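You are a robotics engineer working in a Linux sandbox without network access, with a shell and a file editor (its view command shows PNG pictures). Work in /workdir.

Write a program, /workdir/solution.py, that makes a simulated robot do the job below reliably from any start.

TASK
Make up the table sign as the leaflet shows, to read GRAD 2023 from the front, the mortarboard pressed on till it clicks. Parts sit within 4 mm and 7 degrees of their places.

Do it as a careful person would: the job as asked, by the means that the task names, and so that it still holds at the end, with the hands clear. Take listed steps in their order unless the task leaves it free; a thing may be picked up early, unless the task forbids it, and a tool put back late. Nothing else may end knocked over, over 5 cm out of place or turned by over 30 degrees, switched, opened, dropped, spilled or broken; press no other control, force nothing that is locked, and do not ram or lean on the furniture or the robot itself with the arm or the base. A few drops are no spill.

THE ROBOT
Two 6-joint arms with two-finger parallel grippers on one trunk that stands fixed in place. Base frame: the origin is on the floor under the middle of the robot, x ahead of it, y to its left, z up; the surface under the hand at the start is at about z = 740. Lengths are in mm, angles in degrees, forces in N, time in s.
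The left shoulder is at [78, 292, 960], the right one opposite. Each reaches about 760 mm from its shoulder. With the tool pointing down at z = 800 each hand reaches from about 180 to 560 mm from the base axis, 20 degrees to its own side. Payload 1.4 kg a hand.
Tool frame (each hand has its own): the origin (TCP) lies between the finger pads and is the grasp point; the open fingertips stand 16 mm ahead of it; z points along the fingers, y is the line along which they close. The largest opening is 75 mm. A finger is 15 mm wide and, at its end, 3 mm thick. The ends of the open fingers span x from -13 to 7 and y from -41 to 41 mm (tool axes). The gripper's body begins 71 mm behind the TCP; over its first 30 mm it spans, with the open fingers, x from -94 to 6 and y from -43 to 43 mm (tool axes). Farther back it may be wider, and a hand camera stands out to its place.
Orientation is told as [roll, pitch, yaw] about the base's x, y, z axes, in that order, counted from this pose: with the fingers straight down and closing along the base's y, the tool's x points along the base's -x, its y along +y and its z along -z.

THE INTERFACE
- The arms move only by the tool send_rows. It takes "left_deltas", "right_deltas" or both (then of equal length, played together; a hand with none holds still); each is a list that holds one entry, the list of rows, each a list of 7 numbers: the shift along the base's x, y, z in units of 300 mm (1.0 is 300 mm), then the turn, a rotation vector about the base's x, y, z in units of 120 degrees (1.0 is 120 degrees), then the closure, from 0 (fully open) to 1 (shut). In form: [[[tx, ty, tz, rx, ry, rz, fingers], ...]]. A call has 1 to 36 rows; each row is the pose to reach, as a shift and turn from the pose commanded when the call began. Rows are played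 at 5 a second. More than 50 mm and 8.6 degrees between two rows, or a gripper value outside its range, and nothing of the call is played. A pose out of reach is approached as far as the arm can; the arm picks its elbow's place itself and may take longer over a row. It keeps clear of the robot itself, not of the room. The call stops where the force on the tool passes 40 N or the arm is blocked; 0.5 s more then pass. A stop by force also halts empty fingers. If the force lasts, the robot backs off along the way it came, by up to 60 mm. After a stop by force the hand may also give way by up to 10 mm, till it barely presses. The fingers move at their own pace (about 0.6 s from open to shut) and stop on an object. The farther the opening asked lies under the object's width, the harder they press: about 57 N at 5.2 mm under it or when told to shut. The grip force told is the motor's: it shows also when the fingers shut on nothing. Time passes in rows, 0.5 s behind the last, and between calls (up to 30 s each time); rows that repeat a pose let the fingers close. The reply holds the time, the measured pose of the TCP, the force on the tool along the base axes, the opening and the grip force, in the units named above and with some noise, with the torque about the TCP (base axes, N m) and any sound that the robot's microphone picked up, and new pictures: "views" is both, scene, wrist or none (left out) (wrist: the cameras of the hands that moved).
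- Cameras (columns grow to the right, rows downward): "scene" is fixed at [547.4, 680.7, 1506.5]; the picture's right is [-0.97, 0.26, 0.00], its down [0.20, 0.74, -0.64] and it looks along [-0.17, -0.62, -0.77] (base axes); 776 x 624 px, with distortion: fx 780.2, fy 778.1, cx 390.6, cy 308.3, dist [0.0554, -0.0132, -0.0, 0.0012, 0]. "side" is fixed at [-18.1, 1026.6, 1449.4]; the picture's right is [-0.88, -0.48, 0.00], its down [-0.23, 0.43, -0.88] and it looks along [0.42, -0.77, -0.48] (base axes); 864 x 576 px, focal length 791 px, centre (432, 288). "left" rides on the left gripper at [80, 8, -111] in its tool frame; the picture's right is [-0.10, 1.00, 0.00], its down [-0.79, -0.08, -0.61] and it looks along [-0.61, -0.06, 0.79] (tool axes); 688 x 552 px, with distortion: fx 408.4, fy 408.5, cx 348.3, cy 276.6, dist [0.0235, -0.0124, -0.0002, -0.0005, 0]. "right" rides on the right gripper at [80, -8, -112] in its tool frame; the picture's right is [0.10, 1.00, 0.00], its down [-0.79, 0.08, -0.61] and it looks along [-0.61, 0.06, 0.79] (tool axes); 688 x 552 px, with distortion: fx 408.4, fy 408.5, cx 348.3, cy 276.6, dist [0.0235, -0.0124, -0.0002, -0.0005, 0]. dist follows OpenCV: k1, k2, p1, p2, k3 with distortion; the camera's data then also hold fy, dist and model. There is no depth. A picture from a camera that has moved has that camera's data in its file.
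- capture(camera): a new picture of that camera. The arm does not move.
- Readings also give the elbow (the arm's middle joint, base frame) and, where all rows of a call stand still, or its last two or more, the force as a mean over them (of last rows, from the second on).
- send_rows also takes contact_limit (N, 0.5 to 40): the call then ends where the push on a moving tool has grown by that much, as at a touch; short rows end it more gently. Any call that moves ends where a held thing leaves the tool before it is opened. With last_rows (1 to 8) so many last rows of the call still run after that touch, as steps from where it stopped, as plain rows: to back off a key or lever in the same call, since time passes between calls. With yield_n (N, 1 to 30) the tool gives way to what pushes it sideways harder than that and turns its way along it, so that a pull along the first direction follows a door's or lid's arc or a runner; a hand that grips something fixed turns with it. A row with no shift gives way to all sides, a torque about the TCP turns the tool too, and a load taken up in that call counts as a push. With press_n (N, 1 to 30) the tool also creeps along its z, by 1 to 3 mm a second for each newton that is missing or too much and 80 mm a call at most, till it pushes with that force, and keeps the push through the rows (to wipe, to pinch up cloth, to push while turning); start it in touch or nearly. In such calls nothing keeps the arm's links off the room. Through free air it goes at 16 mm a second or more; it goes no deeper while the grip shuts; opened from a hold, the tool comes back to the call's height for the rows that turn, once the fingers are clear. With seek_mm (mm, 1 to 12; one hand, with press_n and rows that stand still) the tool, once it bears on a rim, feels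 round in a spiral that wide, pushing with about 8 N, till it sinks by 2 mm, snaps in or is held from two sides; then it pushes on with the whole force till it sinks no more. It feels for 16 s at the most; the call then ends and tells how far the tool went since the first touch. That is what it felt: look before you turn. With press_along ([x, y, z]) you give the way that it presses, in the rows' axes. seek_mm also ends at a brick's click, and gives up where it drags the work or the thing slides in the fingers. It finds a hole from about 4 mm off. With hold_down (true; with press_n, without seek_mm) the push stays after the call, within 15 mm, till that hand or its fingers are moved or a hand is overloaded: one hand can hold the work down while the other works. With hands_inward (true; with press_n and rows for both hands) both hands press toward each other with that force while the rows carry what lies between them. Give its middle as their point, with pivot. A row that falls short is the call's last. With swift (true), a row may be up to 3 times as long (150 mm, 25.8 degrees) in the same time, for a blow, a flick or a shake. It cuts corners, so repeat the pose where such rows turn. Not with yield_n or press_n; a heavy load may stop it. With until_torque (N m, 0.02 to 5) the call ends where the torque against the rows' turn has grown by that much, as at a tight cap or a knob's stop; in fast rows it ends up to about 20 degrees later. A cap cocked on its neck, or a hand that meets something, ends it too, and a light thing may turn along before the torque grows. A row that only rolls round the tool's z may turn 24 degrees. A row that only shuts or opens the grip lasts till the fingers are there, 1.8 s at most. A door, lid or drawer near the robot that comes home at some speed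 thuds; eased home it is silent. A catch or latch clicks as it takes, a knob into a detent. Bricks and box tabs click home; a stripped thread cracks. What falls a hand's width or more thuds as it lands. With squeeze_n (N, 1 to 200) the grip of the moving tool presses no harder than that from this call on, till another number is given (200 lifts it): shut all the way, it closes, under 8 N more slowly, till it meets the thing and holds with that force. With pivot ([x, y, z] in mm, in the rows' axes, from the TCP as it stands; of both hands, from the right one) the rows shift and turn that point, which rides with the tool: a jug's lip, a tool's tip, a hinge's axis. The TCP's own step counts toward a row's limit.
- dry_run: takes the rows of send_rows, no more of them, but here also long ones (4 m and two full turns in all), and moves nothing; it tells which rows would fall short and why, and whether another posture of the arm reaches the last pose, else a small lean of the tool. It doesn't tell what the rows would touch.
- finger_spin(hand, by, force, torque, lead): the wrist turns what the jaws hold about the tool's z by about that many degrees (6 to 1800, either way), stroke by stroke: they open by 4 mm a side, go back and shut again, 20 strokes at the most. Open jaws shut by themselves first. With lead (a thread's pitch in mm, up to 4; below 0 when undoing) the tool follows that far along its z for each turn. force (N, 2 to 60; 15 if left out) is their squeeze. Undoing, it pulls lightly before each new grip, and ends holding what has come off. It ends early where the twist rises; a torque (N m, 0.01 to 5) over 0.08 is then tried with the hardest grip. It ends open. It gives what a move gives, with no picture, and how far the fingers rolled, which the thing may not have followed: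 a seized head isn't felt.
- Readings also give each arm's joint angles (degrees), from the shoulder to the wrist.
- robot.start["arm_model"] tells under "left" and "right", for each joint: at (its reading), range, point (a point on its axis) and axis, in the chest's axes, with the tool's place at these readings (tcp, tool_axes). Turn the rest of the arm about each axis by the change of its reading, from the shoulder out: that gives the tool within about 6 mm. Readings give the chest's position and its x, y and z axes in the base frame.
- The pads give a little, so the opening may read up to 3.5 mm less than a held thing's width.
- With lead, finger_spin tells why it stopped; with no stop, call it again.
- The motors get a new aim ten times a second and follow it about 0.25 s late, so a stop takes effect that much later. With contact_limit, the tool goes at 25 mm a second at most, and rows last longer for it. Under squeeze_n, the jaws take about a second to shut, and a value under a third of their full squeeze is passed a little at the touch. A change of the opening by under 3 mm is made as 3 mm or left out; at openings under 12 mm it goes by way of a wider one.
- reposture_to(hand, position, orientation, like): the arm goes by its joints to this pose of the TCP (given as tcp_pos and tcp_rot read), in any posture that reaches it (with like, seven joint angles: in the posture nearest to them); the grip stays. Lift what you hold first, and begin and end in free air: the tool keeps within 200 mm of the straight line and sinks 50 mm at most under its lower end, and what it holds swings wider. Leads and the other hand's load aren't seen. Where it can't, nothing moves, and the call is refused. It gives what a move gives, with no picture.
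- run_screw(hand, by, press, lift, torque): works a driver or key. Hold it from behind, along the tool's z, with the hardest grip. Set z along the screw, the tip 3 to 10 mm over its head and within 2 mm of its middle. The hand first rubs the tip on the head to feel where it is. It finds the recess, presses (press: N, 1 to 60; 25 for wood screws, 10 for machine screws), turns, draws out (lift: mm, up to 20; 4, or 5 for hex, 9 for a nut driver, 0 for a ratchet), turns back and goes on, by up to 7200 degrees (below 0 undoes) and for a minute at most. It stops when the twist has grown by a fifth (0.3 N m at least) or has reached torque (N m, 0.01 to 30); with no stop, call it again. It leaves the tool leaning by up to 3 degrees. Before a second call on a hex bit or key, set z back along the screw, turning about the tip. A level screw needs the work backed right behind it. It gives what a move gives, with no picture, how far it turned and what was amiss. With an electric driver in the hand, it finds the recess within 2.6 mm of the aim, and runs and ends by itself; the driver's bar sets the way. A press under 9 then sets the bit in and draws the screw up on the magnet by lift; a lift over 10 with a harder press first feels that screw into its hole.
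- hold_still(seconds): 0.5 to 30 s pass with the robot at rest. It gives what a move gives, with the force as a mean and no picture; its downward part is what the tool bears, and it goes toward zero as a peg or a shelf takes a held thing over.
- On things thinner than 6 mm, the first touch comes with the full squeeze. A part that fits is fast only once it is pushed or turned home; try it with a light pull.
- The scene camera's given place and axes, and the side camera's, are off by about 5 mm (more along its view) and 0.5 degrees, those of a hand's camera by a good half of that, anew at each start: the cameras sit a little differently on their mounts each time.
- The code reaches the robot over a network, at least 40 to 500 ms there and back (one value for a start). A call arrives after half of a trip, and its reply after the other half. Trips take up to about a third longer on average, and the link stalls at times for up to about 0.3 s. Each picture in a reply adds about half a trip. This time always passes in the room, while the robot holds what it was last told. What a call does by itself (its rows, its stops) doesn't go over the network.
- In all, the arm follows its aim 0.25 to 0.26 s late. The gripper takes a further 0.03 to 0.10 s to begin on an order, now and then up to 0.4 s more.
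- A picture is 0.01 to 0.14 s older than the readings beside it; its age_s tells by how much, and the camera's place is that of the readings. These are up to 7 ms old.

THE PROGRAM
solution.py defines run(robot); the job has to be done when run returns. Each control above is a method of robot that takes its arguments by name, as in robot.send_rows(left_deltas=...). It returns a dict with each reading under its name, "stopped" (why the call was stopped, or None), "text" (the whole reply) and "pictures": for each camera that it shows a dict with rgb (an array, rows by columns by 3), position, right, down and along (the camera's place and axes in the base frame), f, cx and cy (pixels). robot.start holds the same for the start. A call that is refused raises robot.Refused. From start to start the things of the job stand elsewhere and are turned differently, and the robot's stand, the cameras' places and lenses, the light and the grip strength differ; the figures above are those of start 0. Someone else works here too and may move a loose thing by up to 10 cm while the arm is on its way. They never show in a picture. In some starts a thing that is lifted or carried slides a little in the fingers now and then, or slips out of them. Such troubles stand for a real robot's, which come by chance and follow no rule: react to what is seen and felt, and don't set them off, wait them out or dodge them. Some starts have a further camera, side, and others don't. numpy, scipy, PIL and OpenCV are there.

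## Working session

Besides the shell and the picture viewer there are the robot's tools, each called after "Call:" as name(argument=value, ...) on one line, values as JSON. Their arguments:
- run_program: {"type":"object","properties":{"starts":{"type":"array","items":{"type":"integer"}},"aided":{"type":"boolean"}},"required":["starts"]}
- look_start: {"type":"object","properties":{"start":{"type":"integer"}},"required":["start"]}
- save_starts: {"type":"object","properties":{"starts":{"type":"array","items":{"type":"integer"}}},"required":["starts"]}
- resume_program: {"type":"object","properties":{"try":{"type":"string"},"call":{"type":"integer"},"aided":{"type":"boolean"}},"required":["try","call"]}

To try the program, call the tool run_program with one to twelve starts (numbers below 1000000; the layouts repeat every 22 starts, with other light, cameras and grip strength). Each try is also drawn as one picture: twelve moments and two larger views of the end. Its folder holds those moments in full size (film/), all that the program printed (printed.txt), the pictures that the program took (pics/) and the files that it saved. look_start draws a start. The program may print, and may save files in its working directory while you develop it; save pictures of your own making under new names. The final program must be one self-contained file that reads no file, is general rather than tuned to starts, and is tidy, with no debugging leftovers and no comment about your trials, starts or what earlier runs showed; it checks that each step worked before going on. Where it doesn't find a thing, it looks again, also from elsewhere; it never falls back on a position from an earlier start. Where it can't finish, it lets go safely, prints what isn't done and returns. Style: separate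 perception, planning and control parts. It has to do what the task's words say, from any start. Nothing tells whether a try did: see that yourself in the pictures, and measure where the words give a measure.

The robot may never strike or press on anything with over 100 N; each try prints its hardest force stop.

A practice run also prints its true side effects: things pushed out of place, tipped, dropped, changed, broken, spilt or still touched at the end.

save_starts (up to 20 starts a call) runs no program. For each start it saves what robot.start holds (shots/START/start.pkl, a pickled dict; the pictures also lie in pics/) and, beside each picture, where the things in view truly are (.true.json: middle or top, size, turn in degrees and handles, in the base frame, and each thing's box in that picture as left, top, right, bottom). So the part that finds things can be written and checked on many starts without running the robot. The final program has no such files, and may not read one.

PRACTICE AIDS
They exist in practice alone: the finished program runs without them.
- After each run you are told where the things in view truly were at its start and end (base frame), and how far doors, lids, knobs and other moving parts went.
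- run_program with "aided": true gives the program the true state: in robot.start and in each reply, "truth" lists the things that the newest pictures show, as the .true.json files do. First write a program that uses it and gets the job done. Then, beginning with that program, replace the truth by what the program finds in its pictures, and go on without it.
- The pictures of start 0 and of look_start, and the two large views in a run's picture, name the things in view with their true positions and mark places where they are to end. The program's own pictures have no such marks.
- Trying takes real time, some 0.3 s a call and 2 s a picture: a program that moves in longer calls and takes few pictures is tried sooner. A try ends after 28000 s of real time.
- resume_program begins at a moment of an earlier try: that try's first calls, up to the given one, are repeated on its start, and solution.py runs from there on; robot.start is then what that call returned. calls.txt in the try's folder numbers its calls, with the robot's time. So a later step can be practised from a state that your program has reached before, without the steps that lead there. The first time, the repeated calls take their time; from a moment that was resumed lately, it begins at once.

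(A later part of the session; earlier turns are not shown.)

View /workdir/runs/002_start1/pics/000_scene.png

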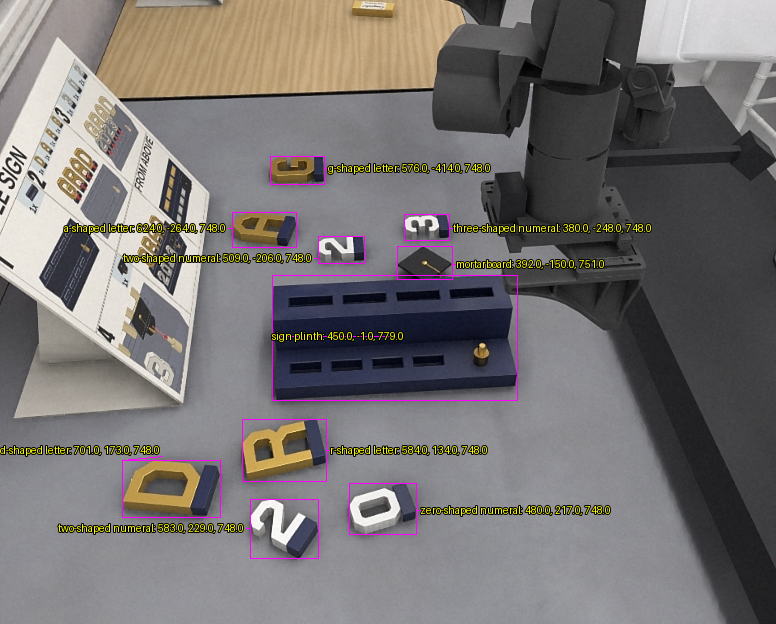

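```bash
cd /workdir; mkdir -p dev; cat > dev/tab.py <<'E'
import json,glob,pickle,numpy as np,cv2
for s in range(40):
    th={}
    for c in ['scene','side','left','right']:
        try: t=json.load(open(f'shots/{s}/pics/000_{c}.true.json'))
        except: continue
        for x in t['things']:
            th[(x['name'],tuple(x['centre']))]=x
    st=pickle.load(open(f'shots/{s}/start.pkl','rb'))
    print(s,list(st['pictures']),st['pictures']['scene']['position'],st['left_tcp_pos'],st['right_tcp_pos'],st['chest position'])
    print('    ',' | '.join(f"{x['name'][:4]} {x['centre'][0]:.0f},{x['centre'][1]:.0f},{x['centre'][2]:.0f} y{x['yaw']:.0f} t{x['tilt']}" for x in th.values()))
    if s<22: print('    ',set((x['name'][:4],tuple(x['size'])) for x in th.values()) if s<3 else '')
ims=[cv2.resize(cv2.imread(f'shots/{s}/pics/000_scene.png'),(517,416),interpolation=cv2.INTER_AREA) for s in range(24)]
for k in range(2):
    cv2.imwrite(f'dev/sheet{k}.png',np.vstack([np.hstack(ims[k*12+r*4:k*12+r*4+4]) for r in range(3)]))
E
python3 dev/tab.py
```

```text
0 ['scene', 'right', 'left', 'side'] [ 547.4  680.7 1506.5] [278.6, 186.8, 1033.5] [293.7, -413.1, 1013.3] [-0.0, -0.1, 959.9]
     sign 482,68,779 y-13 t0 | g-sh 671,-337,748 y-71 t90 | r-sh 591,206,748 y-89 t90 | a-sh 563,-223,748 y-84 t90 | d-sh 630,311,748 y-104 t90 | two- 575,-154,748 y-87 t90 | zero 441,313,748 y-62 t90 | two- 471,231,748 y-109 t90 | thre 358,-300,748 y-63 t90 | mort 516,-76,751 y167 t0
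     {('d-sh', (52.0, 16.0, 87.0)), ('sign', (290.0, 120.0, 78.0)), ('g-sh', (52.0, 16.0, 87.0)), ('two-', (36.0, 16.0, 65.0)), ('mort', (54.0, 58.0, 22.0)), ('r-sh', (52.0, 16.0, 87.0)), ('thre', (36.0, 16.0, 65.0)), ('zero', (36.0, 16.0, 65.0)), ('a-sh', (52.0, 16.0, 87.0))}
1 ['scene', 'right', 'left', 'side'] [ 500.9  607.8 1442.1] [288.7, 167.6, 1022.4] [273.8, -445.1, 981.1] [0.1, 0.0, 960.1]
     sign 450,-1,779 y180 t0 | g-sh 576,-414,748 y-90 t90 | r-sh 584,134,748 y-79 t90 | a-sh 624,-264,748 y-104 t90 | d-sh 701,173,748 y-101 t90 | two- 509,-206,748 y-89 t90 | zero 480,217,748 y-76 t90 | two- 583,229,748 y-124 t90 | thre 380,-248,748 y-88 t90 | mort 392,-150,751 y-138 t0
     {('d-sh', (52.0, 16.0, 87.0)), ('sign', (290.0, 120.0, 78.0)), ('g-sh', (52.0, 16.0, 87.0)), ('two-', (36.0, 16.0, 65.0)), ('mort', (54.0, 58.0, 22.0)), ('r-sh', (52.0, 16.0, 87.0)), ('thre', (36.0, 16.0, 65.0)), ('zero', (36.0, 16.0, 65.0)), ('a-sh', (52.0, 16.0, 87.0))}
2 ['scene', 'right', 'left', 'side'] [ 843.9 -425.6 1619.3] [320.7, 228.5, 983.0] [271.7, -36.6, 984.4] [0.2, -0.1, 960.1]
     sign 516,48,779 y-89 t0 | g-sh 605,-293,748 y-122 t90 | r-sh 562,271,748 y-97 t90 | a-sh 610,-167,748 y-49 t90 | d-sh 577,398,748 y-114 t90 | two- 399,-189,748 y-112 t90 | zero 435,334,748 y-103 t90 | two- 388,223,748 y-123 t90 | thre 487,-186,748 y-75 t90 | mort 390,-44,751 y177 t0
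     {('d-sh', (52.0, 16.0, 87.0)), ('sign', (290.0, 120.0, 78.0)), ('g-sh', (52.0, 16.0, 87.0)), ('two-', (36.0, 16.0, 65.0)), ('mort', (54.0, 58.0, 22.0)), ('r-sh', (52.0, 16.0, 87.0)), ('thre', (36.0, 16.0, 65.0)), ('zero', (36.0, 16.0, 65.0)), ('a-sh', (52.0, 16.0, 87.0))}
3 ['scene', 'right', 'left', 'side'] [ -32.2 -960.1 1770.9] [277.6, 440.5, 979.6] [292.3, -161.7, 983.2] [0.0, 0.0, 959.8]
     sign 525,-116,779 y-172 t0 | g-sh 551,-508,748 y-66 t90 | r-sh 659,42,748 y-65 t90 | a-sh 487,-261,748 y-109 t90 | d-sh 628,180,748 y-76 t90 | two- 405,-352,748 y-134 t90 | zero 555,93,748 y-82 t90 | two- 406,70,748 y-70 t90 | thre 546,-409,748 y-87 t90 | mort 289,-209,751 y-69 t0
     
4 ['scene', 'right', 'left', 'side'] [ 660.5 -791.6 1362.4] [279.0, 182.7, 1003.7] [280.1, -436.9, 979.8] [-0.0, -0.1, 959.9]
     sign 372,-19,779 y-152 t0 | g-sh 577,-365,748 y-94 t90 | r-sh 626,142,748 y-81 t90 | a-sh 568,-265,748 y-89 t90 | d-sh 621,262,748 y-105 t90 | two- 546,-187,748 y-83 t90 | zero 512,269,748 y-111 t90 | two- 413,164,748 y-89 t90 | thre 452,-252,748 y-102 t90 | mort 329,-245,751 y-15 t0
     
5 ['scene', 'right', 'left', 'side'] [ 108.4 -520.5 1734.5] [248.5, 480.0, 981.7] [274.7, -444.6, 982.8] [-0.0, -0.0, 960.0]
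     sign 474,8,779 y170 t0 | g-sh 711,-365,748 y-97 t90 | r-sh 548,169,748 y-98 t90 | a-sh 558,-301,748 y-73 t90 | d-sh 627,288,748 y-116 t90 | two- 389,-209,748 y-91 t90 | zero 330,215,748 y-97 t90 | two- 409,155,748 y-82 t90 | thre 513,-404,748 y-45 t90 | mort 337,-140,751 y-95 t0
     
6 ['scene', 'right', 'left', 'side'] [  -2.8 -926.1 1879.1] [263.9, 68.0, 984.5] [300.8, -138.3, 983.4] [-0.1, -0.0, 959.9]
     sign 400,-64,779 y9 t0 | g-sh 615,-472,748 y-126 t90 | r-sh 619,21,748 y-110 t90 | a-sh 521,-270,748 y-102 t90 | d-sh 553,190,748 y-63 t90 | two- 354,-309,748 y-70 t90 | zero 336,90,748 y-86 t90 | two- 507,100,748 y-74 t90 | thre 428,-440,748 y-60 t90 | mort 419,-206,751 y-25 t0
     
7 ['scene', 'right', 'left', 'side'] [ -308.1 -1296.7  1920.9] [309.5, 125.9, 983.5] [279.7, -182.2, 1012.3] [-0.0, -0.0, 959.8]
     sign 440,-111,779 y171 t0 | g-sh 590,-515,748 y-119 t90 | r-sh 567,63,748 y-62 t90 | a-sh 570,-263,748 y-100 t90 | d-sh 611,168,748 y-68 t90 | two- 563,-434,748 y-86 t90 | zero 482,153,748 y-79 t90 | two- 405,66,748 y-123 t90 | thre 478,-475,748 y-85 t90 | mort 356,-292,751 y-114 t0
     
8 ['scene', 'right', 'left', 'side'] [  175.8 -1065.6  1580.6] [340.0, 203.1, 983.7] [312.0, -116.0, 983.9] [-0.1, -0.0, 959.9]
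     sign 647,-50,779 y-82 t0 | g-sh 668,-362,748 y-102 t90 | r-sh 484,33,748 y-118 t90 | a-sh 610,-259,748 y-86 t90 | d-sh 592,295,748 y-86 t90 | two- 318,-182,748 y-68 t90 | zero 553,227,748 y-101 t90 | two- 407,139,748 y-122 t90 | thre 491,-315,748 y-77 t90 | mort 461,-162,751 y-120 t0
     
9 ['scene', 'right', 'left', 'side'] [ 385.   419.8 1659.5] [335.4, 209.8, 982.6] [269.5, -450.4, 1016.5] [0.0, 0.2, 960.0]
     sign 572,-80,779 y-93 t0 | g-sh 589,-405,748 y-128 t90 | r-sh 629,157,748 y-97 t90 | a-sh 565,-310,748 y-92 t90 | d-sh 584,256,748 y-100 t90 | two- 329,-236,748 y-76 t90 | zero 467,241,748 y-75 t90 | two- 479,168,748 y-92 t90 | thre 402,-310,748 y-83 t90 | mort 424,-169,751 y-11 t0
     
10 ['scene', 'right', 'left', 'side'] [ 742.7  959.9 1795.5] [270.0, 451.7, 1006.8] [254.6, -474.4, 1013.7] [-0.1, 0.1, 959.8]
     sign 449,-90,779 y175 t0 | g-sh 598,-482,748 y-75 t90 | r-sh 651,70,748 y-79 t90 | a-sh 660,-280,748 y-53 t90 | d-sh 660,161,748 y-87 t90 | two- 347,-262,748 y-108 t90 | zero 547,185,748 y-78 t90 | two- 399,59,748 y-82 t90 | thre 466,-365,748 y-113 t90 | mort 474,-257,751 y59 t0
     
11 ['scene', 'right', 'left', 'side'] [ 695.2  458.8 1643.1] [346.4, 256.9, 982.4] [285.0, -429.6, 979.0] [-0.1, 0.3, 959.8]
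     sign 574,11,779 y-104 t0 | g-sh 581,-309,748 y-100 t90 | r-sh 561,220,748 y-95 t90 | a-sh 585,-219,748 y-87 t90 | d-sh 588,333,748 y-70 t90 | two- 359,-197,748 y-99 t90 | zero 427,266,748 y-107 t90 | two- 330,113,748 y-112 t90 | thre 480,-328,748 y-69 t90 | mort 316,-71,751 y-137 t0
     
12 ['scene', 'right', 'left', 'side'] [  611.3 -1309.3  1972.6] [323.0, 227.5, 983.7] [283.2, -432.6, 981.3] [0.2, 0.1, 959.9]
     sign 511,3,779 y0 t0 | g-sh 555,-363,748 y-100 t90 | r-sh 560,170,748 y-98 t90 | a-sh 588,-259,748 y-109 t90 | d-sh 588,274,748 y-117 t90 | two- 365,-150,748 y-105 t90 | zero 383,216,748 y-94 t90 | two- 370,116,748 y-91 t90 | thre 350,-295,748 y-97 t90 | mort 614,-132,751 y-145 t0
     
13 ['scene', 'right', 'left', 'side'] [ 377.2 -684.3 1590. ] [307.5, 131.9, 1007.4] [264.4, -462.9, 1009.8] [-0.0, -0.1, 960.1]
     sign 590,-83,779 y93 t0 | g-sh 689,-374,748 y-89 t90 | r-sh 557,121,748 y-85 t90 | a-sh 613,-291,748 y-83 t90 | d-sh 573,245,748 y-109 t90 | two- 359,-297,748 y-66 t90 | zero 449,244,748 y-69 t90 | two- 391,10,748 y-79 t90 | thre 476,-421,748 y-103 t90 | mort 469,-158,751 y88 t0
     
14 ['scene', 'right', 'left', 'side'] [ 610.4  685.7 1883.9] [333.4, 210.2, 983.9] [317.2, -103.6, 984.0] [0.0, -0.0, 960.1]
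     sign 463,-34,779 y-171 t0 | g-sh 557,-395,748 y-83 t90 | r-sh 667,105,748 y-71 t90 | a-sh 550,-178,748 y-62 t90 | d-sh 624,247,748 y-79 t90 | two- 335,-210,748 y-63 t90 | zero 407,233,748 y-117 t90 | two- 558,148,748 y-122 t90 | thre 506,-291,748 y-80 t90 | mort 344,-302,751 y-74 t0
     
15 ['scene', 'right', 'left', 'side'] [ 821.6  418.5 1608.7] [298.5, 146.9, 1019.5] [265.2, -462.9, 980.9] [0.1, -0.1, 959.8]
     sign 573,-66,779 y-79 t0 | g-sh 647,-383,748 y-128 t90 | r-sh 563,142,748 y-96 t90 | a-sh 668,-282,748 y-89 t90 | d-sh 560,265,748 y-75 t90 | two- 487,-286,748 y-119 t90 | zero 315,112,748 y-46 t90 | two- 360,16,748 y-99 t90 | thre 511,-362,748 y-95 t90 | mort 312,-146,751 y141 t0
     
16 ['scene', 'right', 'left', 'side'] [-367.3  738.8 1745.7] [260.0, 466.2, 981.8] [265.8, -462.1, 981.7] [-0.0, 0.1, 960.1]
     sign 507,-79,779 y93 t0 | g-sh 592,-414,748 y-80 t90 | r-sh 598,155,748 y-78 t90 | a-sh 566,-284,748 y-92 t90 | d-sh 638,239,748 y-82 t90 | two- 395,-285,748 y-58 t90 | zero 352,215,748 y-52 t90 | two- 445,134,748 y-81 t90 | thre 479,-406,748 y-104 t90 | mort 330,-170,751 y45 t0
     
17 ['scene', 'right', 'left', 'side'] [ 422.2 -635.6 1591.8] [344.9, 261.8, 983.0] [291.2, -420.9, 980.3] [0.1, -0.1, 959.9]
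     sign 515,66,779 y-179 t0 | g-sh 609,-264,748 y-90 t90 | r-sh 571,205,748 y-54 t90 | a-sh 609,-156,748 y-91 t90 | d-sh 703,304,748 y-100 t90 | two- 364,-148,748 y-68 t90 | zero 531,364,748 y-62 t90 | two- 462,265,748 y-123 t90 | thre 471,-315,748 y-88 t90 | mort 323,-60,751 y-149 t0
     
18 ['scene', 'right', 'left', 'side'] [  83.1  469.4 1711.9] [262.1, 460.8, 1028.4] [261.2, -461.7, 1027.6] [-0.2, 0.1, 960.0]
     sign 602,-90,779 y-87 t0 | g-sh 652,-431,748 y-126 t90 | r-sh 552,122,748 y-80 t90 | a-sh 554,-292,748 y-86 t90 | d-sh 661,195,748 y-93 t90 | two- 440,-322,748 y-107 t90 | zero 523,217,748 y-91 t90 | two- 395,-27,748 y-76 t90 | thre 534,-360,748 y-82 t90 | mort 374,-111,751 y80 t0
     
19 ['scene', 'right', 'left', 'side'] [ 802.6  377.5 1620.3] [297.4, 152.9, 983.2] [277.5, -440.2, 980.4] [0.1, -0.1, 960.0]
     sign 590,-41,779 y116 t0 | g-sh 584,-422,748 y-83 t90 | r-sh 582,175,748 y-89 t90 | a-sh 657,-249,748 y-86 t90 | d-sh 566,258,748 y-97 t90 | two- 476,-287,748 y-108 t90 | zero 379,221,748 y-59 t90 | two- 358,58,748 y-58 t90 | thre 380,-243,748 y-49 t90 | mort 383,-108,751 y73 t0
     
20 ['scene', 'right', 'left', 'side'] [  48.8 -753.2 1378.6] [286.7, 170.4, 1029.5] [309.9, -120.6, 983.2] [-0.1, -0.1, 960.1]
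     sign 461,-9,779 y150 t0 | g-sh 641,-398,748 y-80 t90 | r-sh 558,173,748 y-99 t90 | a-sh 546,-225,748 y-86 t90 | d-sh 679,256,748 y-102 t90 | two- 423,-290,748 y-103 t90 | zero 422,251,748 y-92 t90 | two- 421,183,748 y-113 t90 | thre 513,-372,748 y-46 t90 | mort 417,-194,751 y19 t0
     
21 ['scene', 'right', 'left', 'side'] [ 549.5  563.7 1478.5] [258.7, 89.8, 1029.8] [263.8, -465.0, 981.6] [-0.1, -0.1, 960.1]
     sign 582,-107,779 y-65 t0 | g-sh 552,-450,748 y-87 t90 | r-sh 549,103,748 y-77 t90 | a-sh 646,-320,748 y-77 t90 | d-sh 563,199,748 y-93 t90 | two- 535,-328,748 y-128 t90 | zero 350,181,748 y-64 t90 | two- 437,100,748 y-92 t90 | thre 324,-279,748 y-71 t90 | mort 358,-72,751 y-108 t0
     
22 ['scene', 'right', 'left', 'side'] [ 741.9 -928.3 1783. ] [323.8, 227.9, 983.4] [293.3, -413.0, 981.8] [0.2, -0.2, 960.0]
     sign 482,68,779 y-13 t0 | g-sh 670,-337,748 y-71 t90 | r-sh 591,206,748 y-89 t90 | a-sh 563,-223,748 y-84 t90 | d-sh 630,310,748 y-104 t90 | two- 574,-154,748 y-87 t90 | zero 441,313,748 y-62 t90 | two- 471,231,748 y-109 t90 | thre 358,-300,748 y-63 t90 | mort 516,-76,751 y167 t0
23 ['scene', 'right', 'left', 'side'] [ 868.5 -726.4 1370. ] [291.1, 166.3, 1032.8] [274.8, -446.1, 1017.1] [-0.1, 0.0, 959.9]
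     sign 450,-1,779 y180 t0 | g-sh 576,-414,748 y-90 t90 | r-sh 584,134,748 y-79 t90 | a-sh 625,-264,748 y-104 t90 | d-sh 701,173,748 y-101 t90 | two- 509,-206,748 y-89 t90 | zero 480,217,748 y-76 t90 | two- 583,229,748 y-124 t90 | thre 380,-248,748 y-88 t90 | mort 392,-150,751 y-138 t0
24 ['scene', 'right', 'left', 'side'] [ 107.7 -411.1 1657. ] [324.2, 223.4, 983.2] [298.3, -397.7, 982.5] [-0.0, -0.2, 960.2]
     sign 516,48,779 y-89 t0 | g-sh 605,-293,748 y-122 t90 | r-sh 562,271,748 y-97 t90 | a-sh 610,-167,748 y-49 t90 | d-sh 577,398,748 y-114 t90 | two- 399,-189,748 y-112 t90 | zero 435,334,748 y-103 t90 | two- 388,223,748 y-123 t90 | thre 487,-186,748 y-75 t90 | mort 390,-44,751 y177 t0
25 ['scene', 'right', 'left', 'side'] [  59.2  687.6 1967. ] [277.8, 440.2, 980.0] [245.2, -482.1, 982.7] [0.0, 0.0, 960.0]
     sign 525,-116,779 y-172 t0 | g-sh 551,-508,748 y-66 t90 | r-sh 659,42,748 y-65 t90 | a-sh 487,-261,748 y-109 t90 | d-sh 628,180,748 y-76 t90 | two- 405,-352,748 y-134 t90 | zero 555,93,748 y-82 t90 | two- 406,70,748 y-70 t90 | thre 546,-409,748 y-87 t90 | mort 289,-209,751 y-69 t0
26 ['scene', 'right', 'left', 'side'] [ 537.8 -676.5 1550.7] [281.3, 182.6, 1007.4] [277.6, -435.6, 980.5] [-0.1, 0.1, 960.0]
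     sign 372,-19,779 y-152 t0 | g-sh 577,-365,748 y-94 t90 | r-sh 626,141,748 y-81 t90 | a-sh 568,-265,748 y-89 t90 | d-sh 621,262,748 y-105 t90 | two- 546,-187,748 y-83 t90 | zero 512,269,748 y-111 t90 | two- 413,164,748 y-89 t90 | thre 452,-252,748 y-102 t90 | mort 329,-245,751 y-15 t0
27 ['scene', 'right', 'left', 'side'] [  809.9 -1047.6  1697.1] [295.0, 153.6, 1024.4] [276.8, -447.3, 982.6] [0.1, -0.2, 959.9]
     sign 474,8,779 y170 t0 | g-sh 711,-365,748 y-97 t90 | r-sh 548,169,748 y-98 t90 | a-sh 558,-301,748 y-73 t90 | d-sh 627,288,748 y-116 t90 | two- 389,-209,748 y-91 t90 | zero 330,215,748 y-97 t90 | two- 409,155,748 y-82 t90 | thre 513,-404,748 y-45 t90 | mort 337,-140,751 y-95 t0
28 ['scene', 'right', 'left', 'side'] [ 197.5 -844.8 1528.2] [261.9, 74.9, 984.7] [301.6, -136.7, 1005.2] [0.1, -0.1, 960.1]
     sign 400,-64,779 y9 t0 | g-sh 615,-472,748 y-126 t90 | r-sh 619,21,748 y-110 t90 | a-sh 521,-270,748 y-102 t90 | d-sh 553,190,748 y-63 t90 | two- 354,-309,748 y-70 t90 | zero 336,90,748 y-86 t90 | two- 507,100,748 y-74 t90 | thre 428,-440,748 y-60 t90 | mort 419,-206,751 y-25 t0
29 ['scene', 'right', 'left', 'side'] [  61.5  479.7 1708.2] [279.2, 437.7, 1011.6] [242.8, -485.3, 980.0] [-0.2, 0.0, 960.1]
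     sign 440,-111,779 y171 t0 | g-sh 590,-515,748 y-119 t90 | r-sh 567,63,748 y-62 t90 | a-sh 570,-263,748 y-100 t90 | d-sh 611,168,748 y-68 t90 | two- 563,-434,748 y-86 t90 | zero 482,153,748 y-79 t90 | two- 405,66,748 y-123 t90 | thre 478,-475,748 y-85 t90 | mort 356,-292,751 y-114 t0
30 ['scene', 'right', 'left', 'side'] [ 326.3 -797.2 1397.3] [312.5, 122.1, 983.8] [316.4, -103.4, 983.9] [-0.0, -0.1, 960.0]
     sign 647,-50,779 y-82 t0 | g-sh 668,-362,748 y-102 t90 | r-sh 484,33,748 y-118 t90 | a-sh 610,-259,748 y-86 t90 | d-sh 592,295,748 y-86 t90 | two- 318,-182,748 y-68 t90 | zero 553,227,748 y-101 t90 | two- 407,139,748 y-122 t90 | thre 491,-315,748 y-77 t90 | mort 461,-162,751 y-120 t0
31 ['scene', 'right', 'left', 'side'] [ 345.3  613.5 1668.7] [252.2, 472.9, 980.4] [270.6, -451.3, 1029.0] [0.1, 0.1, 959.9]
     sign 572,-80,779 y-93 t0 | g-sh 589,-406,748 y-128 t90 | r-sh 629,156,748 y-97 t90 | a-sh 565,-311,748 y-92 t90 | d-sh 584,256,748 y-100 t90 | two- 329,-236,748 y-76 t90 | zero 467,241,748 y-75 t90 | two- 479,167,748 y-92 t90 | thre 402,-310,748 y-83 t90 | mort 424,-169,751 y-11 t0
32 ['scene', 'right', 'left', 'side'] [ 603.  -887.7 1924.4] [315.8, 104.5, 983.3] [254.1, -473.3, 981.6] [-0.2, 0.0, 960.0]
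     sign 449,-90,779 y175 t0 | g-sh 598,-482,748 y-75 t90 | r-sh 651,70,748 y-79 t90 | a-sh 660,-280,748 y-53 t90 | d-sh 660,161,748 y-87 t90 | two- 347,-262,748 y-108 t90 | zero 547,185,748 y-78 t90 | two- 399,59,748 y-82 t90 | thre 466,-365,748 y-113 t90 | mort 474,-257,751 y59 t0
33 ['scene', 'right', 'left', 'side'] [   4.2 -989.2 2189.5] [318.2, 232.2, 1025.8] [283.8, -428.7, 1003.8] [0.0, -0.1, 960.0]
     sign 574,11,779 y-104 t0 | g-sh 581,-309,748 y-100 t90 | r-sh 561,220,748 y-95 t90 | a-sh 585,-219,748 y-87 t90 | d-sh 588,333,748 y-70 t90 | two- 359,-197,748 y-99 t90 | zero 427,266,748 y-107 t90 | two- 330,113,748 y-112 t90 | thre 480,-328,748 y-69 t90 | mort 316,-71,751 y-137 t0
34 ['scene', 'right', 'left', 'side'] [  21.   807.9 2261. ] [291.8, 160.6, 983.4] [283.2, -432.8, 981.3] [0.0, -0.2, 960.0]
     sign 511,3,779 y0 t0 | g-sh 555,-363,748 y-100 t90 | r-sh 560,170,748 y-98 t90 | a-sh 588,-259,748 y-109 t90 | d-sh 588,274,748 y-117 t90 | two- 365,-150,748 y-105 t90 | zero 383,216,748 y-94 t90 | two- 370,116,748 y-91 t90 | thre 350,-295,748 y-97 t90 | mort 614,-132,751 y-145 t0
35 ['scene', 'right', 'left', 'side'] [   29.  -1280.8  1969.9] [292.7, 158.5, 984.1] [318.3, -104.8, 984.2] [-0.1, -0.1, 959.9]
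     sign 590,-83,779 y93 t0 | g-sh 689,-374,748 y-89 t90 | r-sh 557,121,748 y-85 t90 | a-sh 613,-291,748 y-83 t90 | d-sh 573,245,748 y-109 t90 | two- 359,-297,748 y-66 t90 | zero 449,244,748 y-69 t90 | two- 391,10,748 y-79 t90 | thre 476,-421,748 y-103 t90 | mort 469,-158,751 y88 t0
36 ['scene', 'right', 'left', 'side'] [ 860.4  754.9 1734.6] [359.1, 216.5, 983.5] [271.2, -448.3, 979.6] [0.1, 0.1, 960.0]
     sign 463,-34,779 y-171 t0 | g-sh 557,-394,748 y-83 t90 | r-sh 667,106,748 y-71 t90 | a-sh 550,-177,748 y-62 t90 | d-sh 624,247,748 y-79 t90 | two- 335,-210,748 y-63 t90 | zero 407,233,748 y-117 t90 | two- 558,148,748 y-122 t90 | thre 506,-291,748 y-80 t90 | mort 344,-301,751 y-74 t0
37 ['scene', 'right', 'left', 'side'] [ 161.9  921.8 1706.4] [312.4, 114.8, 983.2] [262.9, -459.5, 1015.9] [-0.0, 0.0, 959.9]
     sign 573,-66,779 y-79 t0 | g-sh 647,-383,748 y-128 t90 | r-sh 563,142,748 y-96 t90 | a-sh 668,-282,748 y-89 t90 | d-sh 560,265,748 y-75 t90 | two- 487,-286,748 y-119 t90 | zero 315,112,748 y-46 t90 | two- 360,16,748 y-99 t90 | thre 511,-362,748 y-95 t90 | mort 312,-146,751 y141 t0
38 ['scene', 'right', 'left', 'side'] [ -41.3  515.9 1947.3] [293.7, 158.4, 1031.3] [266.3, -462.2, 982.0] [-0.0, -0.1, 960.2]
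     sign 507,-79,779 y93 t0 | g-sh 592,-414,748 y-80 t90 | r-sh 598,155,748 y-78 t90 | a-sh 566,-284,748 y-92 t90 | d-sh 638,239,748 y-82 t90 | two- 395,-285,748 y-58 t90 | zero 352,215,748 y-52 t90 | two- 445,134,748 y-81 t90 | thre 479,-406,748 y-104 t90 | mort 330,-170,751 y45 t0
39 ['scene', 'right', 'left', 'side'] [ 860.2  664.9 1437.8] [302.1, 255.0, 982.7] [291.0, -420.9, 1008.5] [-0.2, -0.1, 959.8]
     sign 514,67,779 y-179 t0 | g-sh 609,-264,748 y-90 t90 | r-sh 571,205,748 y-54 t90 | a-sh 609,-155,748 y-91 t90 | d-sh 703,305,748 y-100 t90 | two- 364,-148,748 y-68 t90 | zero 530,365,748 y-62 t90 | two- 462,265,748 y-123 t90 | thre 471,-314,748 y-88 t90 | mort 323,-60,751 y-149 t0
```

View /workdir/dev/sheet0.png

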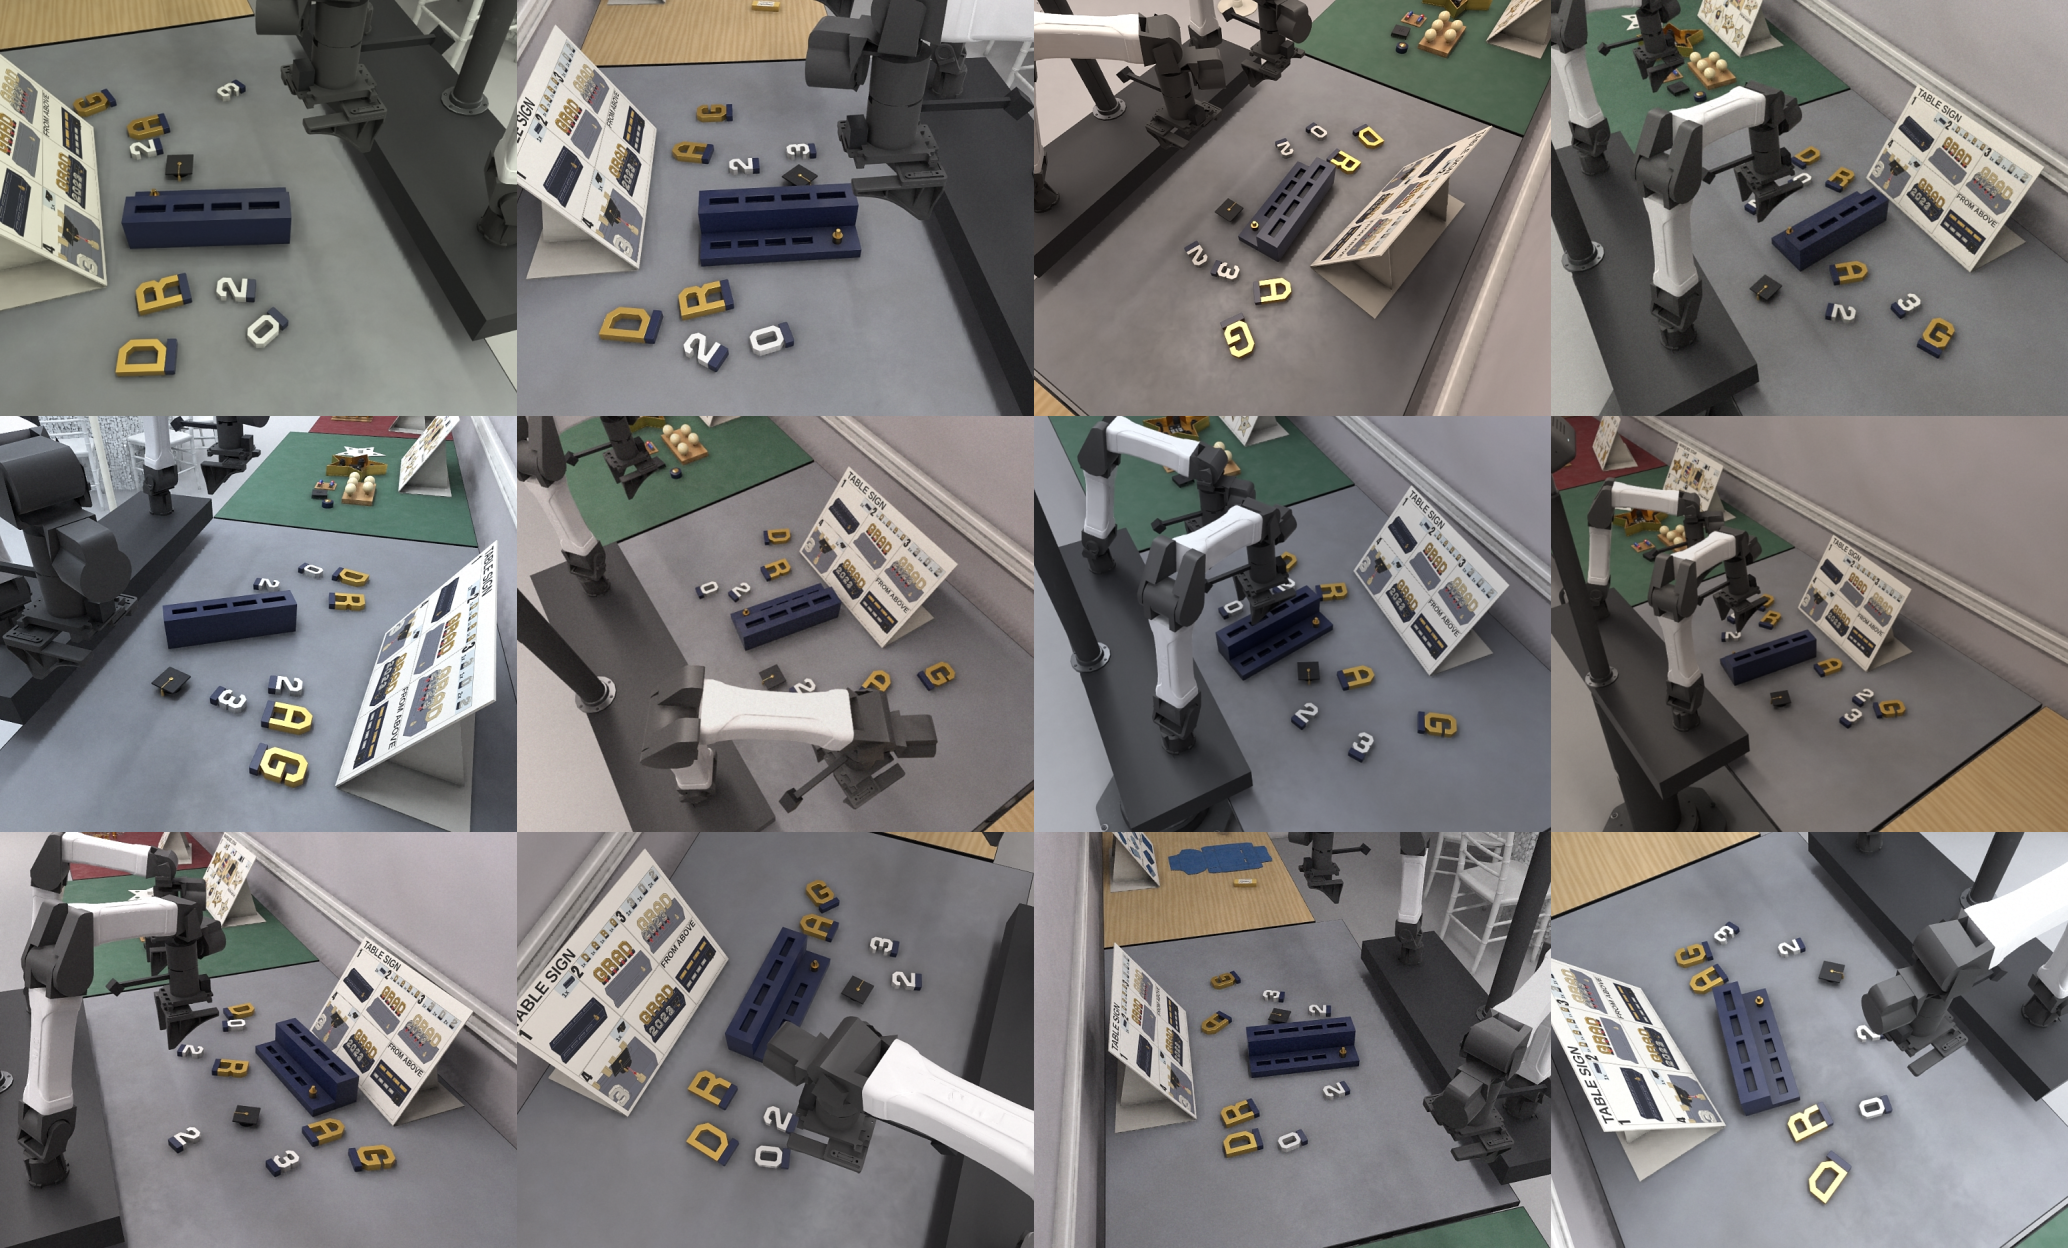

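View /workdir/dev/sheet1.png

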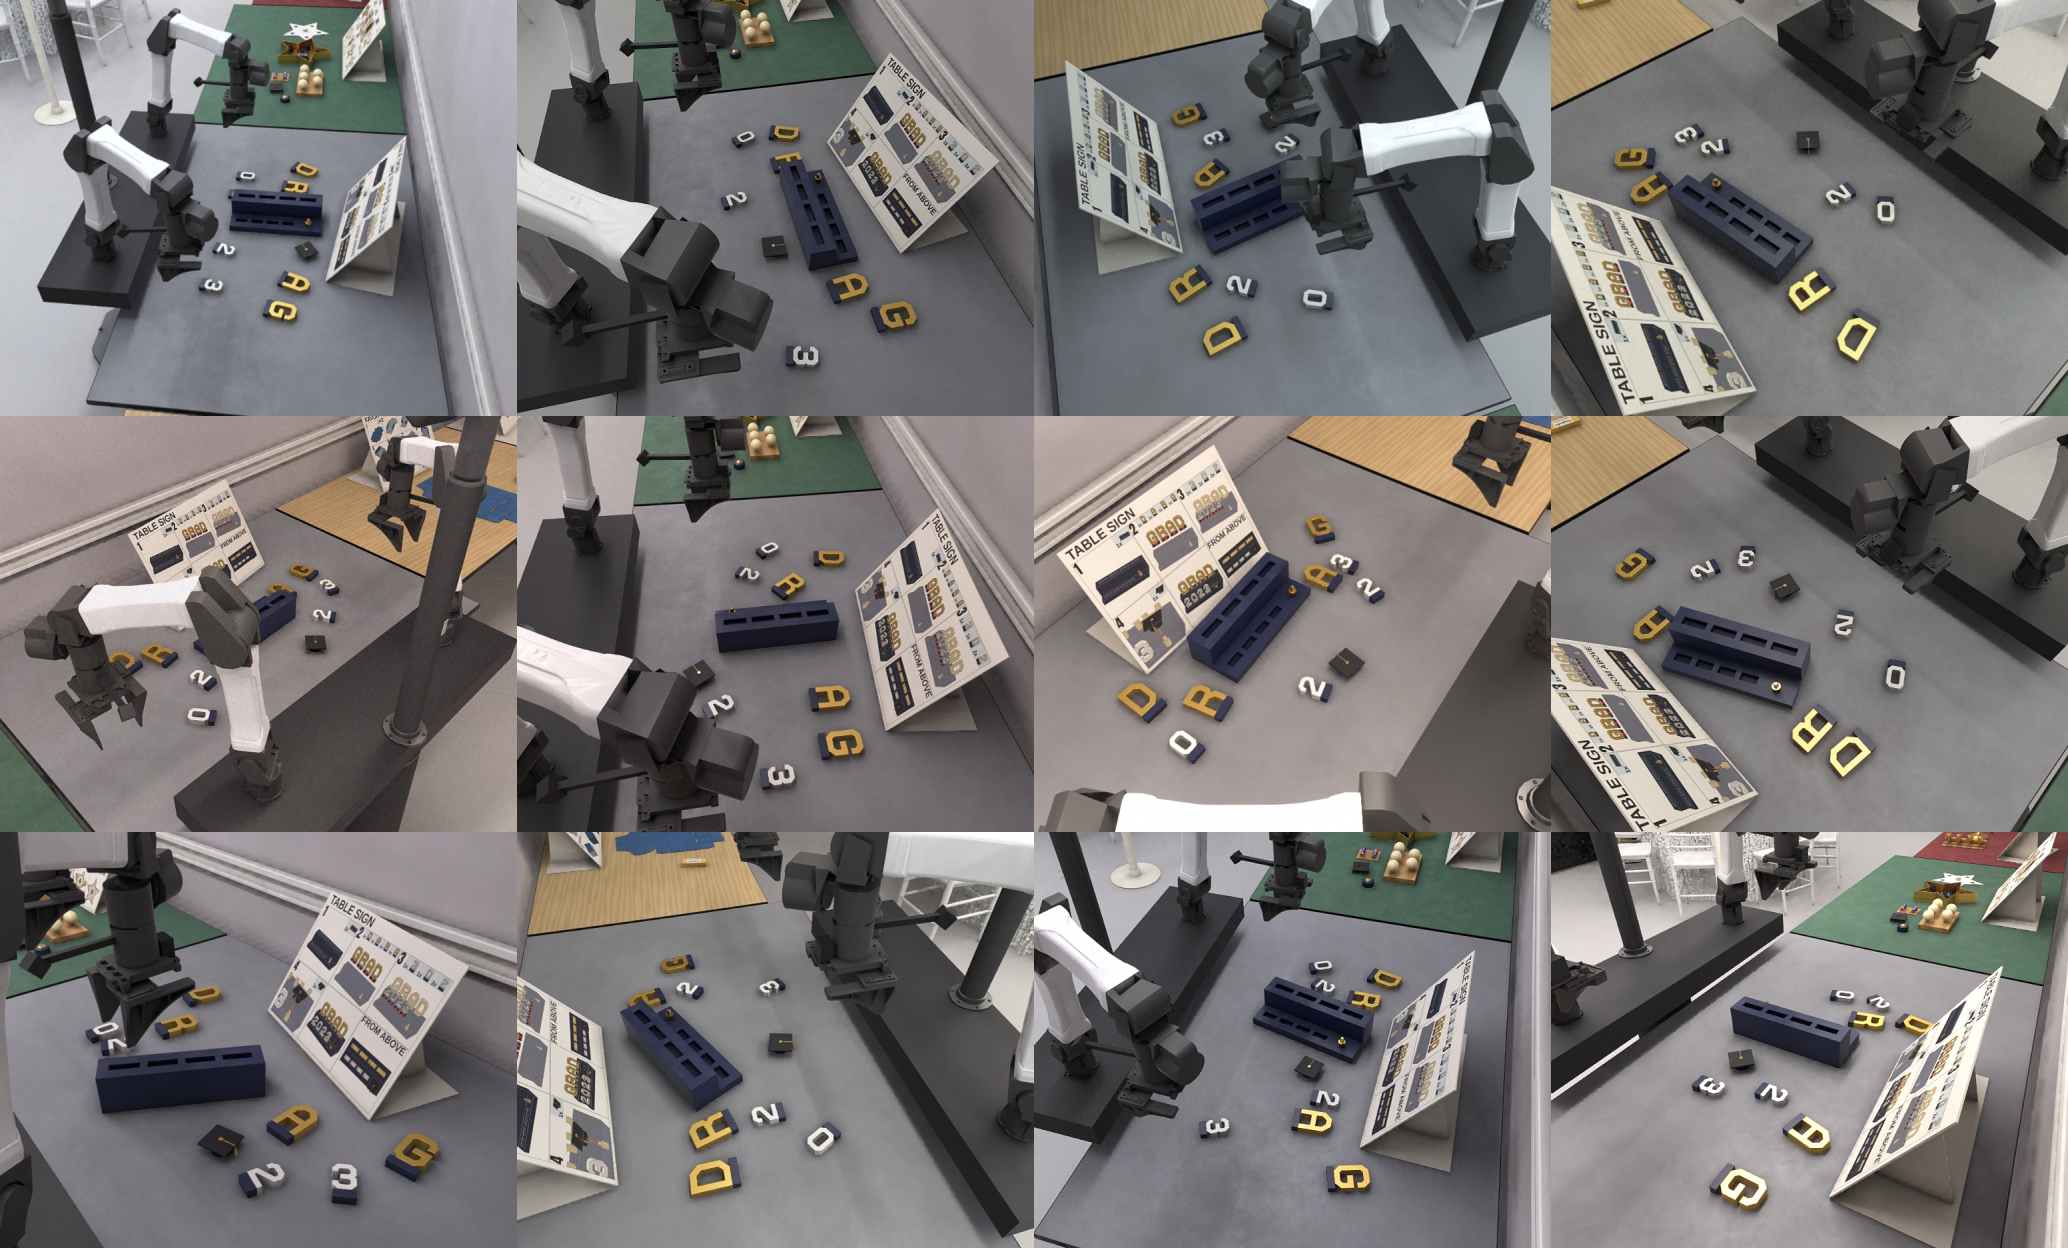

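```bash
cd /workdir; cat > dev/kin.py <<'E'
import numpy as np
from scipy.spatial.transform import Rotation as Rot
DOWN = np.diag([-1.0, 1.0, -1.0])
def rotv(v): return Rot.from_rotvec(np.radians(v)).as_matrix()
def rx(a): return rotv([a,0,0])
def ry(a): return rotv([0,a,0])
def rz(a): return rotv([0,0,a])
def pose(R,p):
    T=np.eye(4);T[:3,:3]=R;T[:3,3]=p;return T
def read_pose(r,h):
    return pose(Rot.from_euler('xyz',r[h+'_tcp_rot'],degrees=True).as_matrix()@DOWN,r[h+'_tcp_pos'])
def fk_poe(m,q,chest=(0,0,960)):
    T=np.eye(4)
    for i in range(7):
        a=np.array(m['axis'][i]);p=np.array(m['point'][i])
        if not a.any(): continue
        R=rotv(a/np.linalg.norm(a)*(q[i]-m['at'][i]))
        T=T@pose(R,p-R@p)
    T=T@pose(np.array(m['tool_axes']).T,m['tcp'])
    T[:3,3]+=chest
    return T
E
cat > dev/t1.py <<'E'
import pickle,sys
sys.path.insert(0,'dev')
from kin import *
np.set_printoptions(precision=2,suppress=True)
for s in (0,1,5):
  st=pickle.load(open(f'shots/{s}/start.pkl','rb'))
  for h in ('left','right'):
    m=st['arm_model'][h]
    q0=[0,0,0,90,90,90,0]
    T=np.eye(4)
    print(h)
    for i in range(7):
        a=np.array(m['axis'][i]);p=np.array(m['point'][i])
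        if not a.any(): continue
        print('  ',i,(T@np.r_[p,1])[:3],T[:3,:3]@a)
        R=rotv(a/np.linalg.norm(a)*(q0[i]-m['at'][i]))
        T=T@pose(R,p-R@p)
    print(fk_poe(m,q0)[:3].ravel())
    p=st['pictures'][h];Tt=read_pose(st,h)
    C=pose(np.c_[p['right'],p['down'],p['along']],p['position'])
    print('cam in tool',(np.linalg.inv(Tt)@C)[:3].round(3).tolist(),p['f'],p['cx'],p['cy'],p['dist'],p['rgb'].shape)
E
python3 dev/t1.py
python3 - <<'E'
import pickle
for s in range(0,40,3):
    st=pickle.load(open(f'/workdir/shots/{s}/start.pkl','rb'))
    print(s,[(c,p['rgb'].shape[:2],p['f']) for c,p in st['pictures'].items()])
E
```

```text
left
   0 [ 60.  300.  -40.9] [ 0.  0. -1.]
   1 [ 79.97 299.98   0.  ] [0. 1. 0.]
   3 [ 79.98 300.02 264.01] [0. 1. 0.]
   4 [324.99 299.95 324.03] [0. 1. 0.]
   5 [364.46 299.96 250.04] [ 1. -0. -0.]
   6 [325.03 299.96 214.72] [-0.  0.  1.]
[  -1.     -0.      0.    281.02    0.      1.     -0.    299.98   -0.
   -0.     -1.   1043.72]
cam in tool [[-0.099, -0.787, -0.609, 79.607], [0.995, -0.078, -0.061, 7.431], [0.001, -0.612, 0.791, -112.033]] 408.4 348.3 276.6 [ 0.02 -0.01 -0.   -0.    0.  ] (552, 688, 3)
right
   0 [  60.  -300.   -40.9] [0. 0. 1.]
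   1 [  80.02 -299.94   -0.  ] [-0.  1.  0.]
   3 [  80.02 -299.95  263.98] [-0.  1. -0.]
   4 [ 325.04 -299.96  323.93] [-0.  1. -0.]
   5 [ 364.53 -299.96  249.96] [-1. -0.  0.]
   6 [ 325.04 -299.93  214.63] [-0.  0. -1.]
[  -1.     -0.     -0.    280.95   -0.      1.      0.   -299.98    0.
    0.     -1.   1043.72]
cam in tool [[0.096, -0.787, -0.61, 79.07], [0.995, 0.076, 0.058, -7.596], [0.001, -0.613, 0.79, -110.614]] 408.4 348.3 276.6 [ 0.02 -0.01 -0.   -0.    0.  ] (552, 688, 3)
left
   0 [ 60.  300.  -40.9] [ 0.  0. -1.]
   1 [ 79.99 299.96   0.  ] [0. 1. 0.]
   3 [ 80.02 299.99 264.04] [ 0.  1. -0.]
   4 [325.01 300.   324.01] [ 0.  1. -0.]
   5 [364.5  300.04 250.  ] [ 1. -0.  0.]
   6 [324.99 300.   214.7 ] [-0. -0.  1.]
[  -1.     -0.      0.    280.97   -0.      1.      0.    300.01   -0.
    0.     -1.   1043.67]
cam in tool [[-0.098, -0.787, -0.609, 79.918], [0.995, -0.078, -0.06, 8.424], [-0.0, -0.612, 0.791, -112.355]] 408.4 348.3 276.6 [ 0.02 -0.01 -0.   -0.    0.  ] (552, 688, 3)
right
   0 [  60.  -300.   -40.9] [0. 0. 1.]
   1 [  80.01 -299.98   -0.  ] [0. 1. 0.]
   3 [  79.97 -299.98  263.97] [0. 1. 0.]
   4 [ 324.98 -300.    323.99] [0. 1. 0.]
   5 [ 364.49 -299.98  250.04] [-1.  0. -0.]
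   6 [ 325.02 -300.02  214.68] [ 0.  0. -1.]
[  -1.     -0.      0.    281.01   -0.      1.      0.   -300.01   -0.
    0.     -1.   1043.68]
cam in tool [[0.097, -0.787, -0.61, 80.674], [0.995, 0.076, 0.059, -7.337], [-0.0, -0.613, 0.79, -110.978]] 408.4 348.3 276.6 [ 0.02 -0.01 -0.   -0.    0.  ] (552, 688, 3)
left
   0 [ 60.  300.  -40.9] [ 0.  0. -1.]
   1 [ 79.98 299.93   0.  ] [0. 1. 0.]
   3 [ 79.99 299.94 264.  ] [ 0.  1. -0.]
   4 [324.97 299.95 323.98] [ 0.  1. -0.]
   5 [364.5  299.95 249.96] [ 1. -0. -0.]
   6 [325.03 299.99 214.68] [-0. -0.  1.]
[  -1.     -0.      0.    281.     -0.      1.      0.    299.99    0.
    0.     -1.   1043.71]
cam in tool [[-0.099, -0.787, -0.61, 80.673], [0.995, -0.078, -0.061, 8.057], [-0.0, -0.613, 0.79, -112.281]] 408.4 348.3 276.6 [ 0.02 -0.01 -0.   -0.    0.  ] (552, 688, 3)
right
   0 [  60.  -300.   -40.9] [0. 0. 1.]
   1 [  79.96 -299.97    0.  ] [0. 1. 0.]
   3 [  80.05 -299.97  263.99] [0. 1. 0.]
   4 [ 325.05 -299.97  324.02] [ 0.  1. -0.]
   5 [ 364.52 -300.06  250.  ] [-1.  0. -0.]
   6 [ 324.95 -300.    214.71] [ 0. -0. -1.]
[  -1.      0.      0.    281.      0.      1.     -0.   -300.01   -0.
   -0.     -1.   1043.72]
cam in tool [[0.097, -0.787, -0.61, 81.348], [0.995, 0.077, 0.06, -8.501], [-0.0, -0.612, 0.79, -110.338]] 408.4 348.3 276.6 [ 0.02 -0.01 -0.   -0.    0.  ] (552, 688, 3)
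0 [('scene', (624, 776), 780.2), ('right', (552, 688), 408.4), ('left', (552, 688), 408.4), ('side', (576, 864), 791.3)]
3 [('scene', (624, 776), 831.5), ('right', (552, 688), 408.4), ('left', (552, 688), 408.4), ('side', (576, 864), 704.3)]
6 [('scene', (624, 776), 831.5), ('right', (552, 688), 408.4), ('left', (552, 688), 408.4), ('side', (576, 864), 791.3)]
9 [('scene', (624, 776), 712.9), ('right', (552, 688), 408.4), ('left', (552, 688), 408.4), ('side', (576, 864), 791.3)]
12 [('scene', (624, 776), 831.5), ('right', (552, 688), 408.4), ('left', (552, 688), 408.4), ('side', (576, 864), 791.3)]
15 [('scene', (624, 776), 700.8), ('right', (552, 688), 408.4), ('left', (552, 688), 408.4), ('side', (576, 864), 705.4)]
18 [('scene', (624, 776), 820.1), ('right', (552, 688), 408.4), ('left', (552, 688), 408.4), ('side', (576, 864), 791.3)]
21 [('scene', (624, 776), 631.1), ('right', (552, 688), 408.4), ('left', (552, 688), 408.4), ('side', (576, 864), 791.3)]
24 [('scene', (624, 776), 552.1), ('right', (552, 688), 408.4), ('left', (552, 688), 408.4), ('side', (576, 864), 659.7)]
27 [('scene', (624, 776), 831.5), ('right', (552, 688), 408.4), ('left', (552, 688), 408.4), ('side', (576, 864), 791.3)]
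30 [('scene', (624, 776), 753.7), ('right', (552, 688), 408.4), ('left', (552, 688), 408.4), ('side', (576, 864), 744.2)]
33 [('scene', (624, 776), 831.5), ('right', (552, 688), 408.4), ('left', (552, 688), 408.4), ('side', (576, 864), 791.3)]
36 [('scene', (624, 776), 831.5), ('right', (552, 688), 408.4), ('left', (552, 688), 408.4), ('side', (576, 864), 791.3)]
39 [('scene', (624, 776), 693.9), ('right', (552, 688), 408.4), ('left', (552, 688), 408.4), ('side', (576, 864), 791.3)]
```

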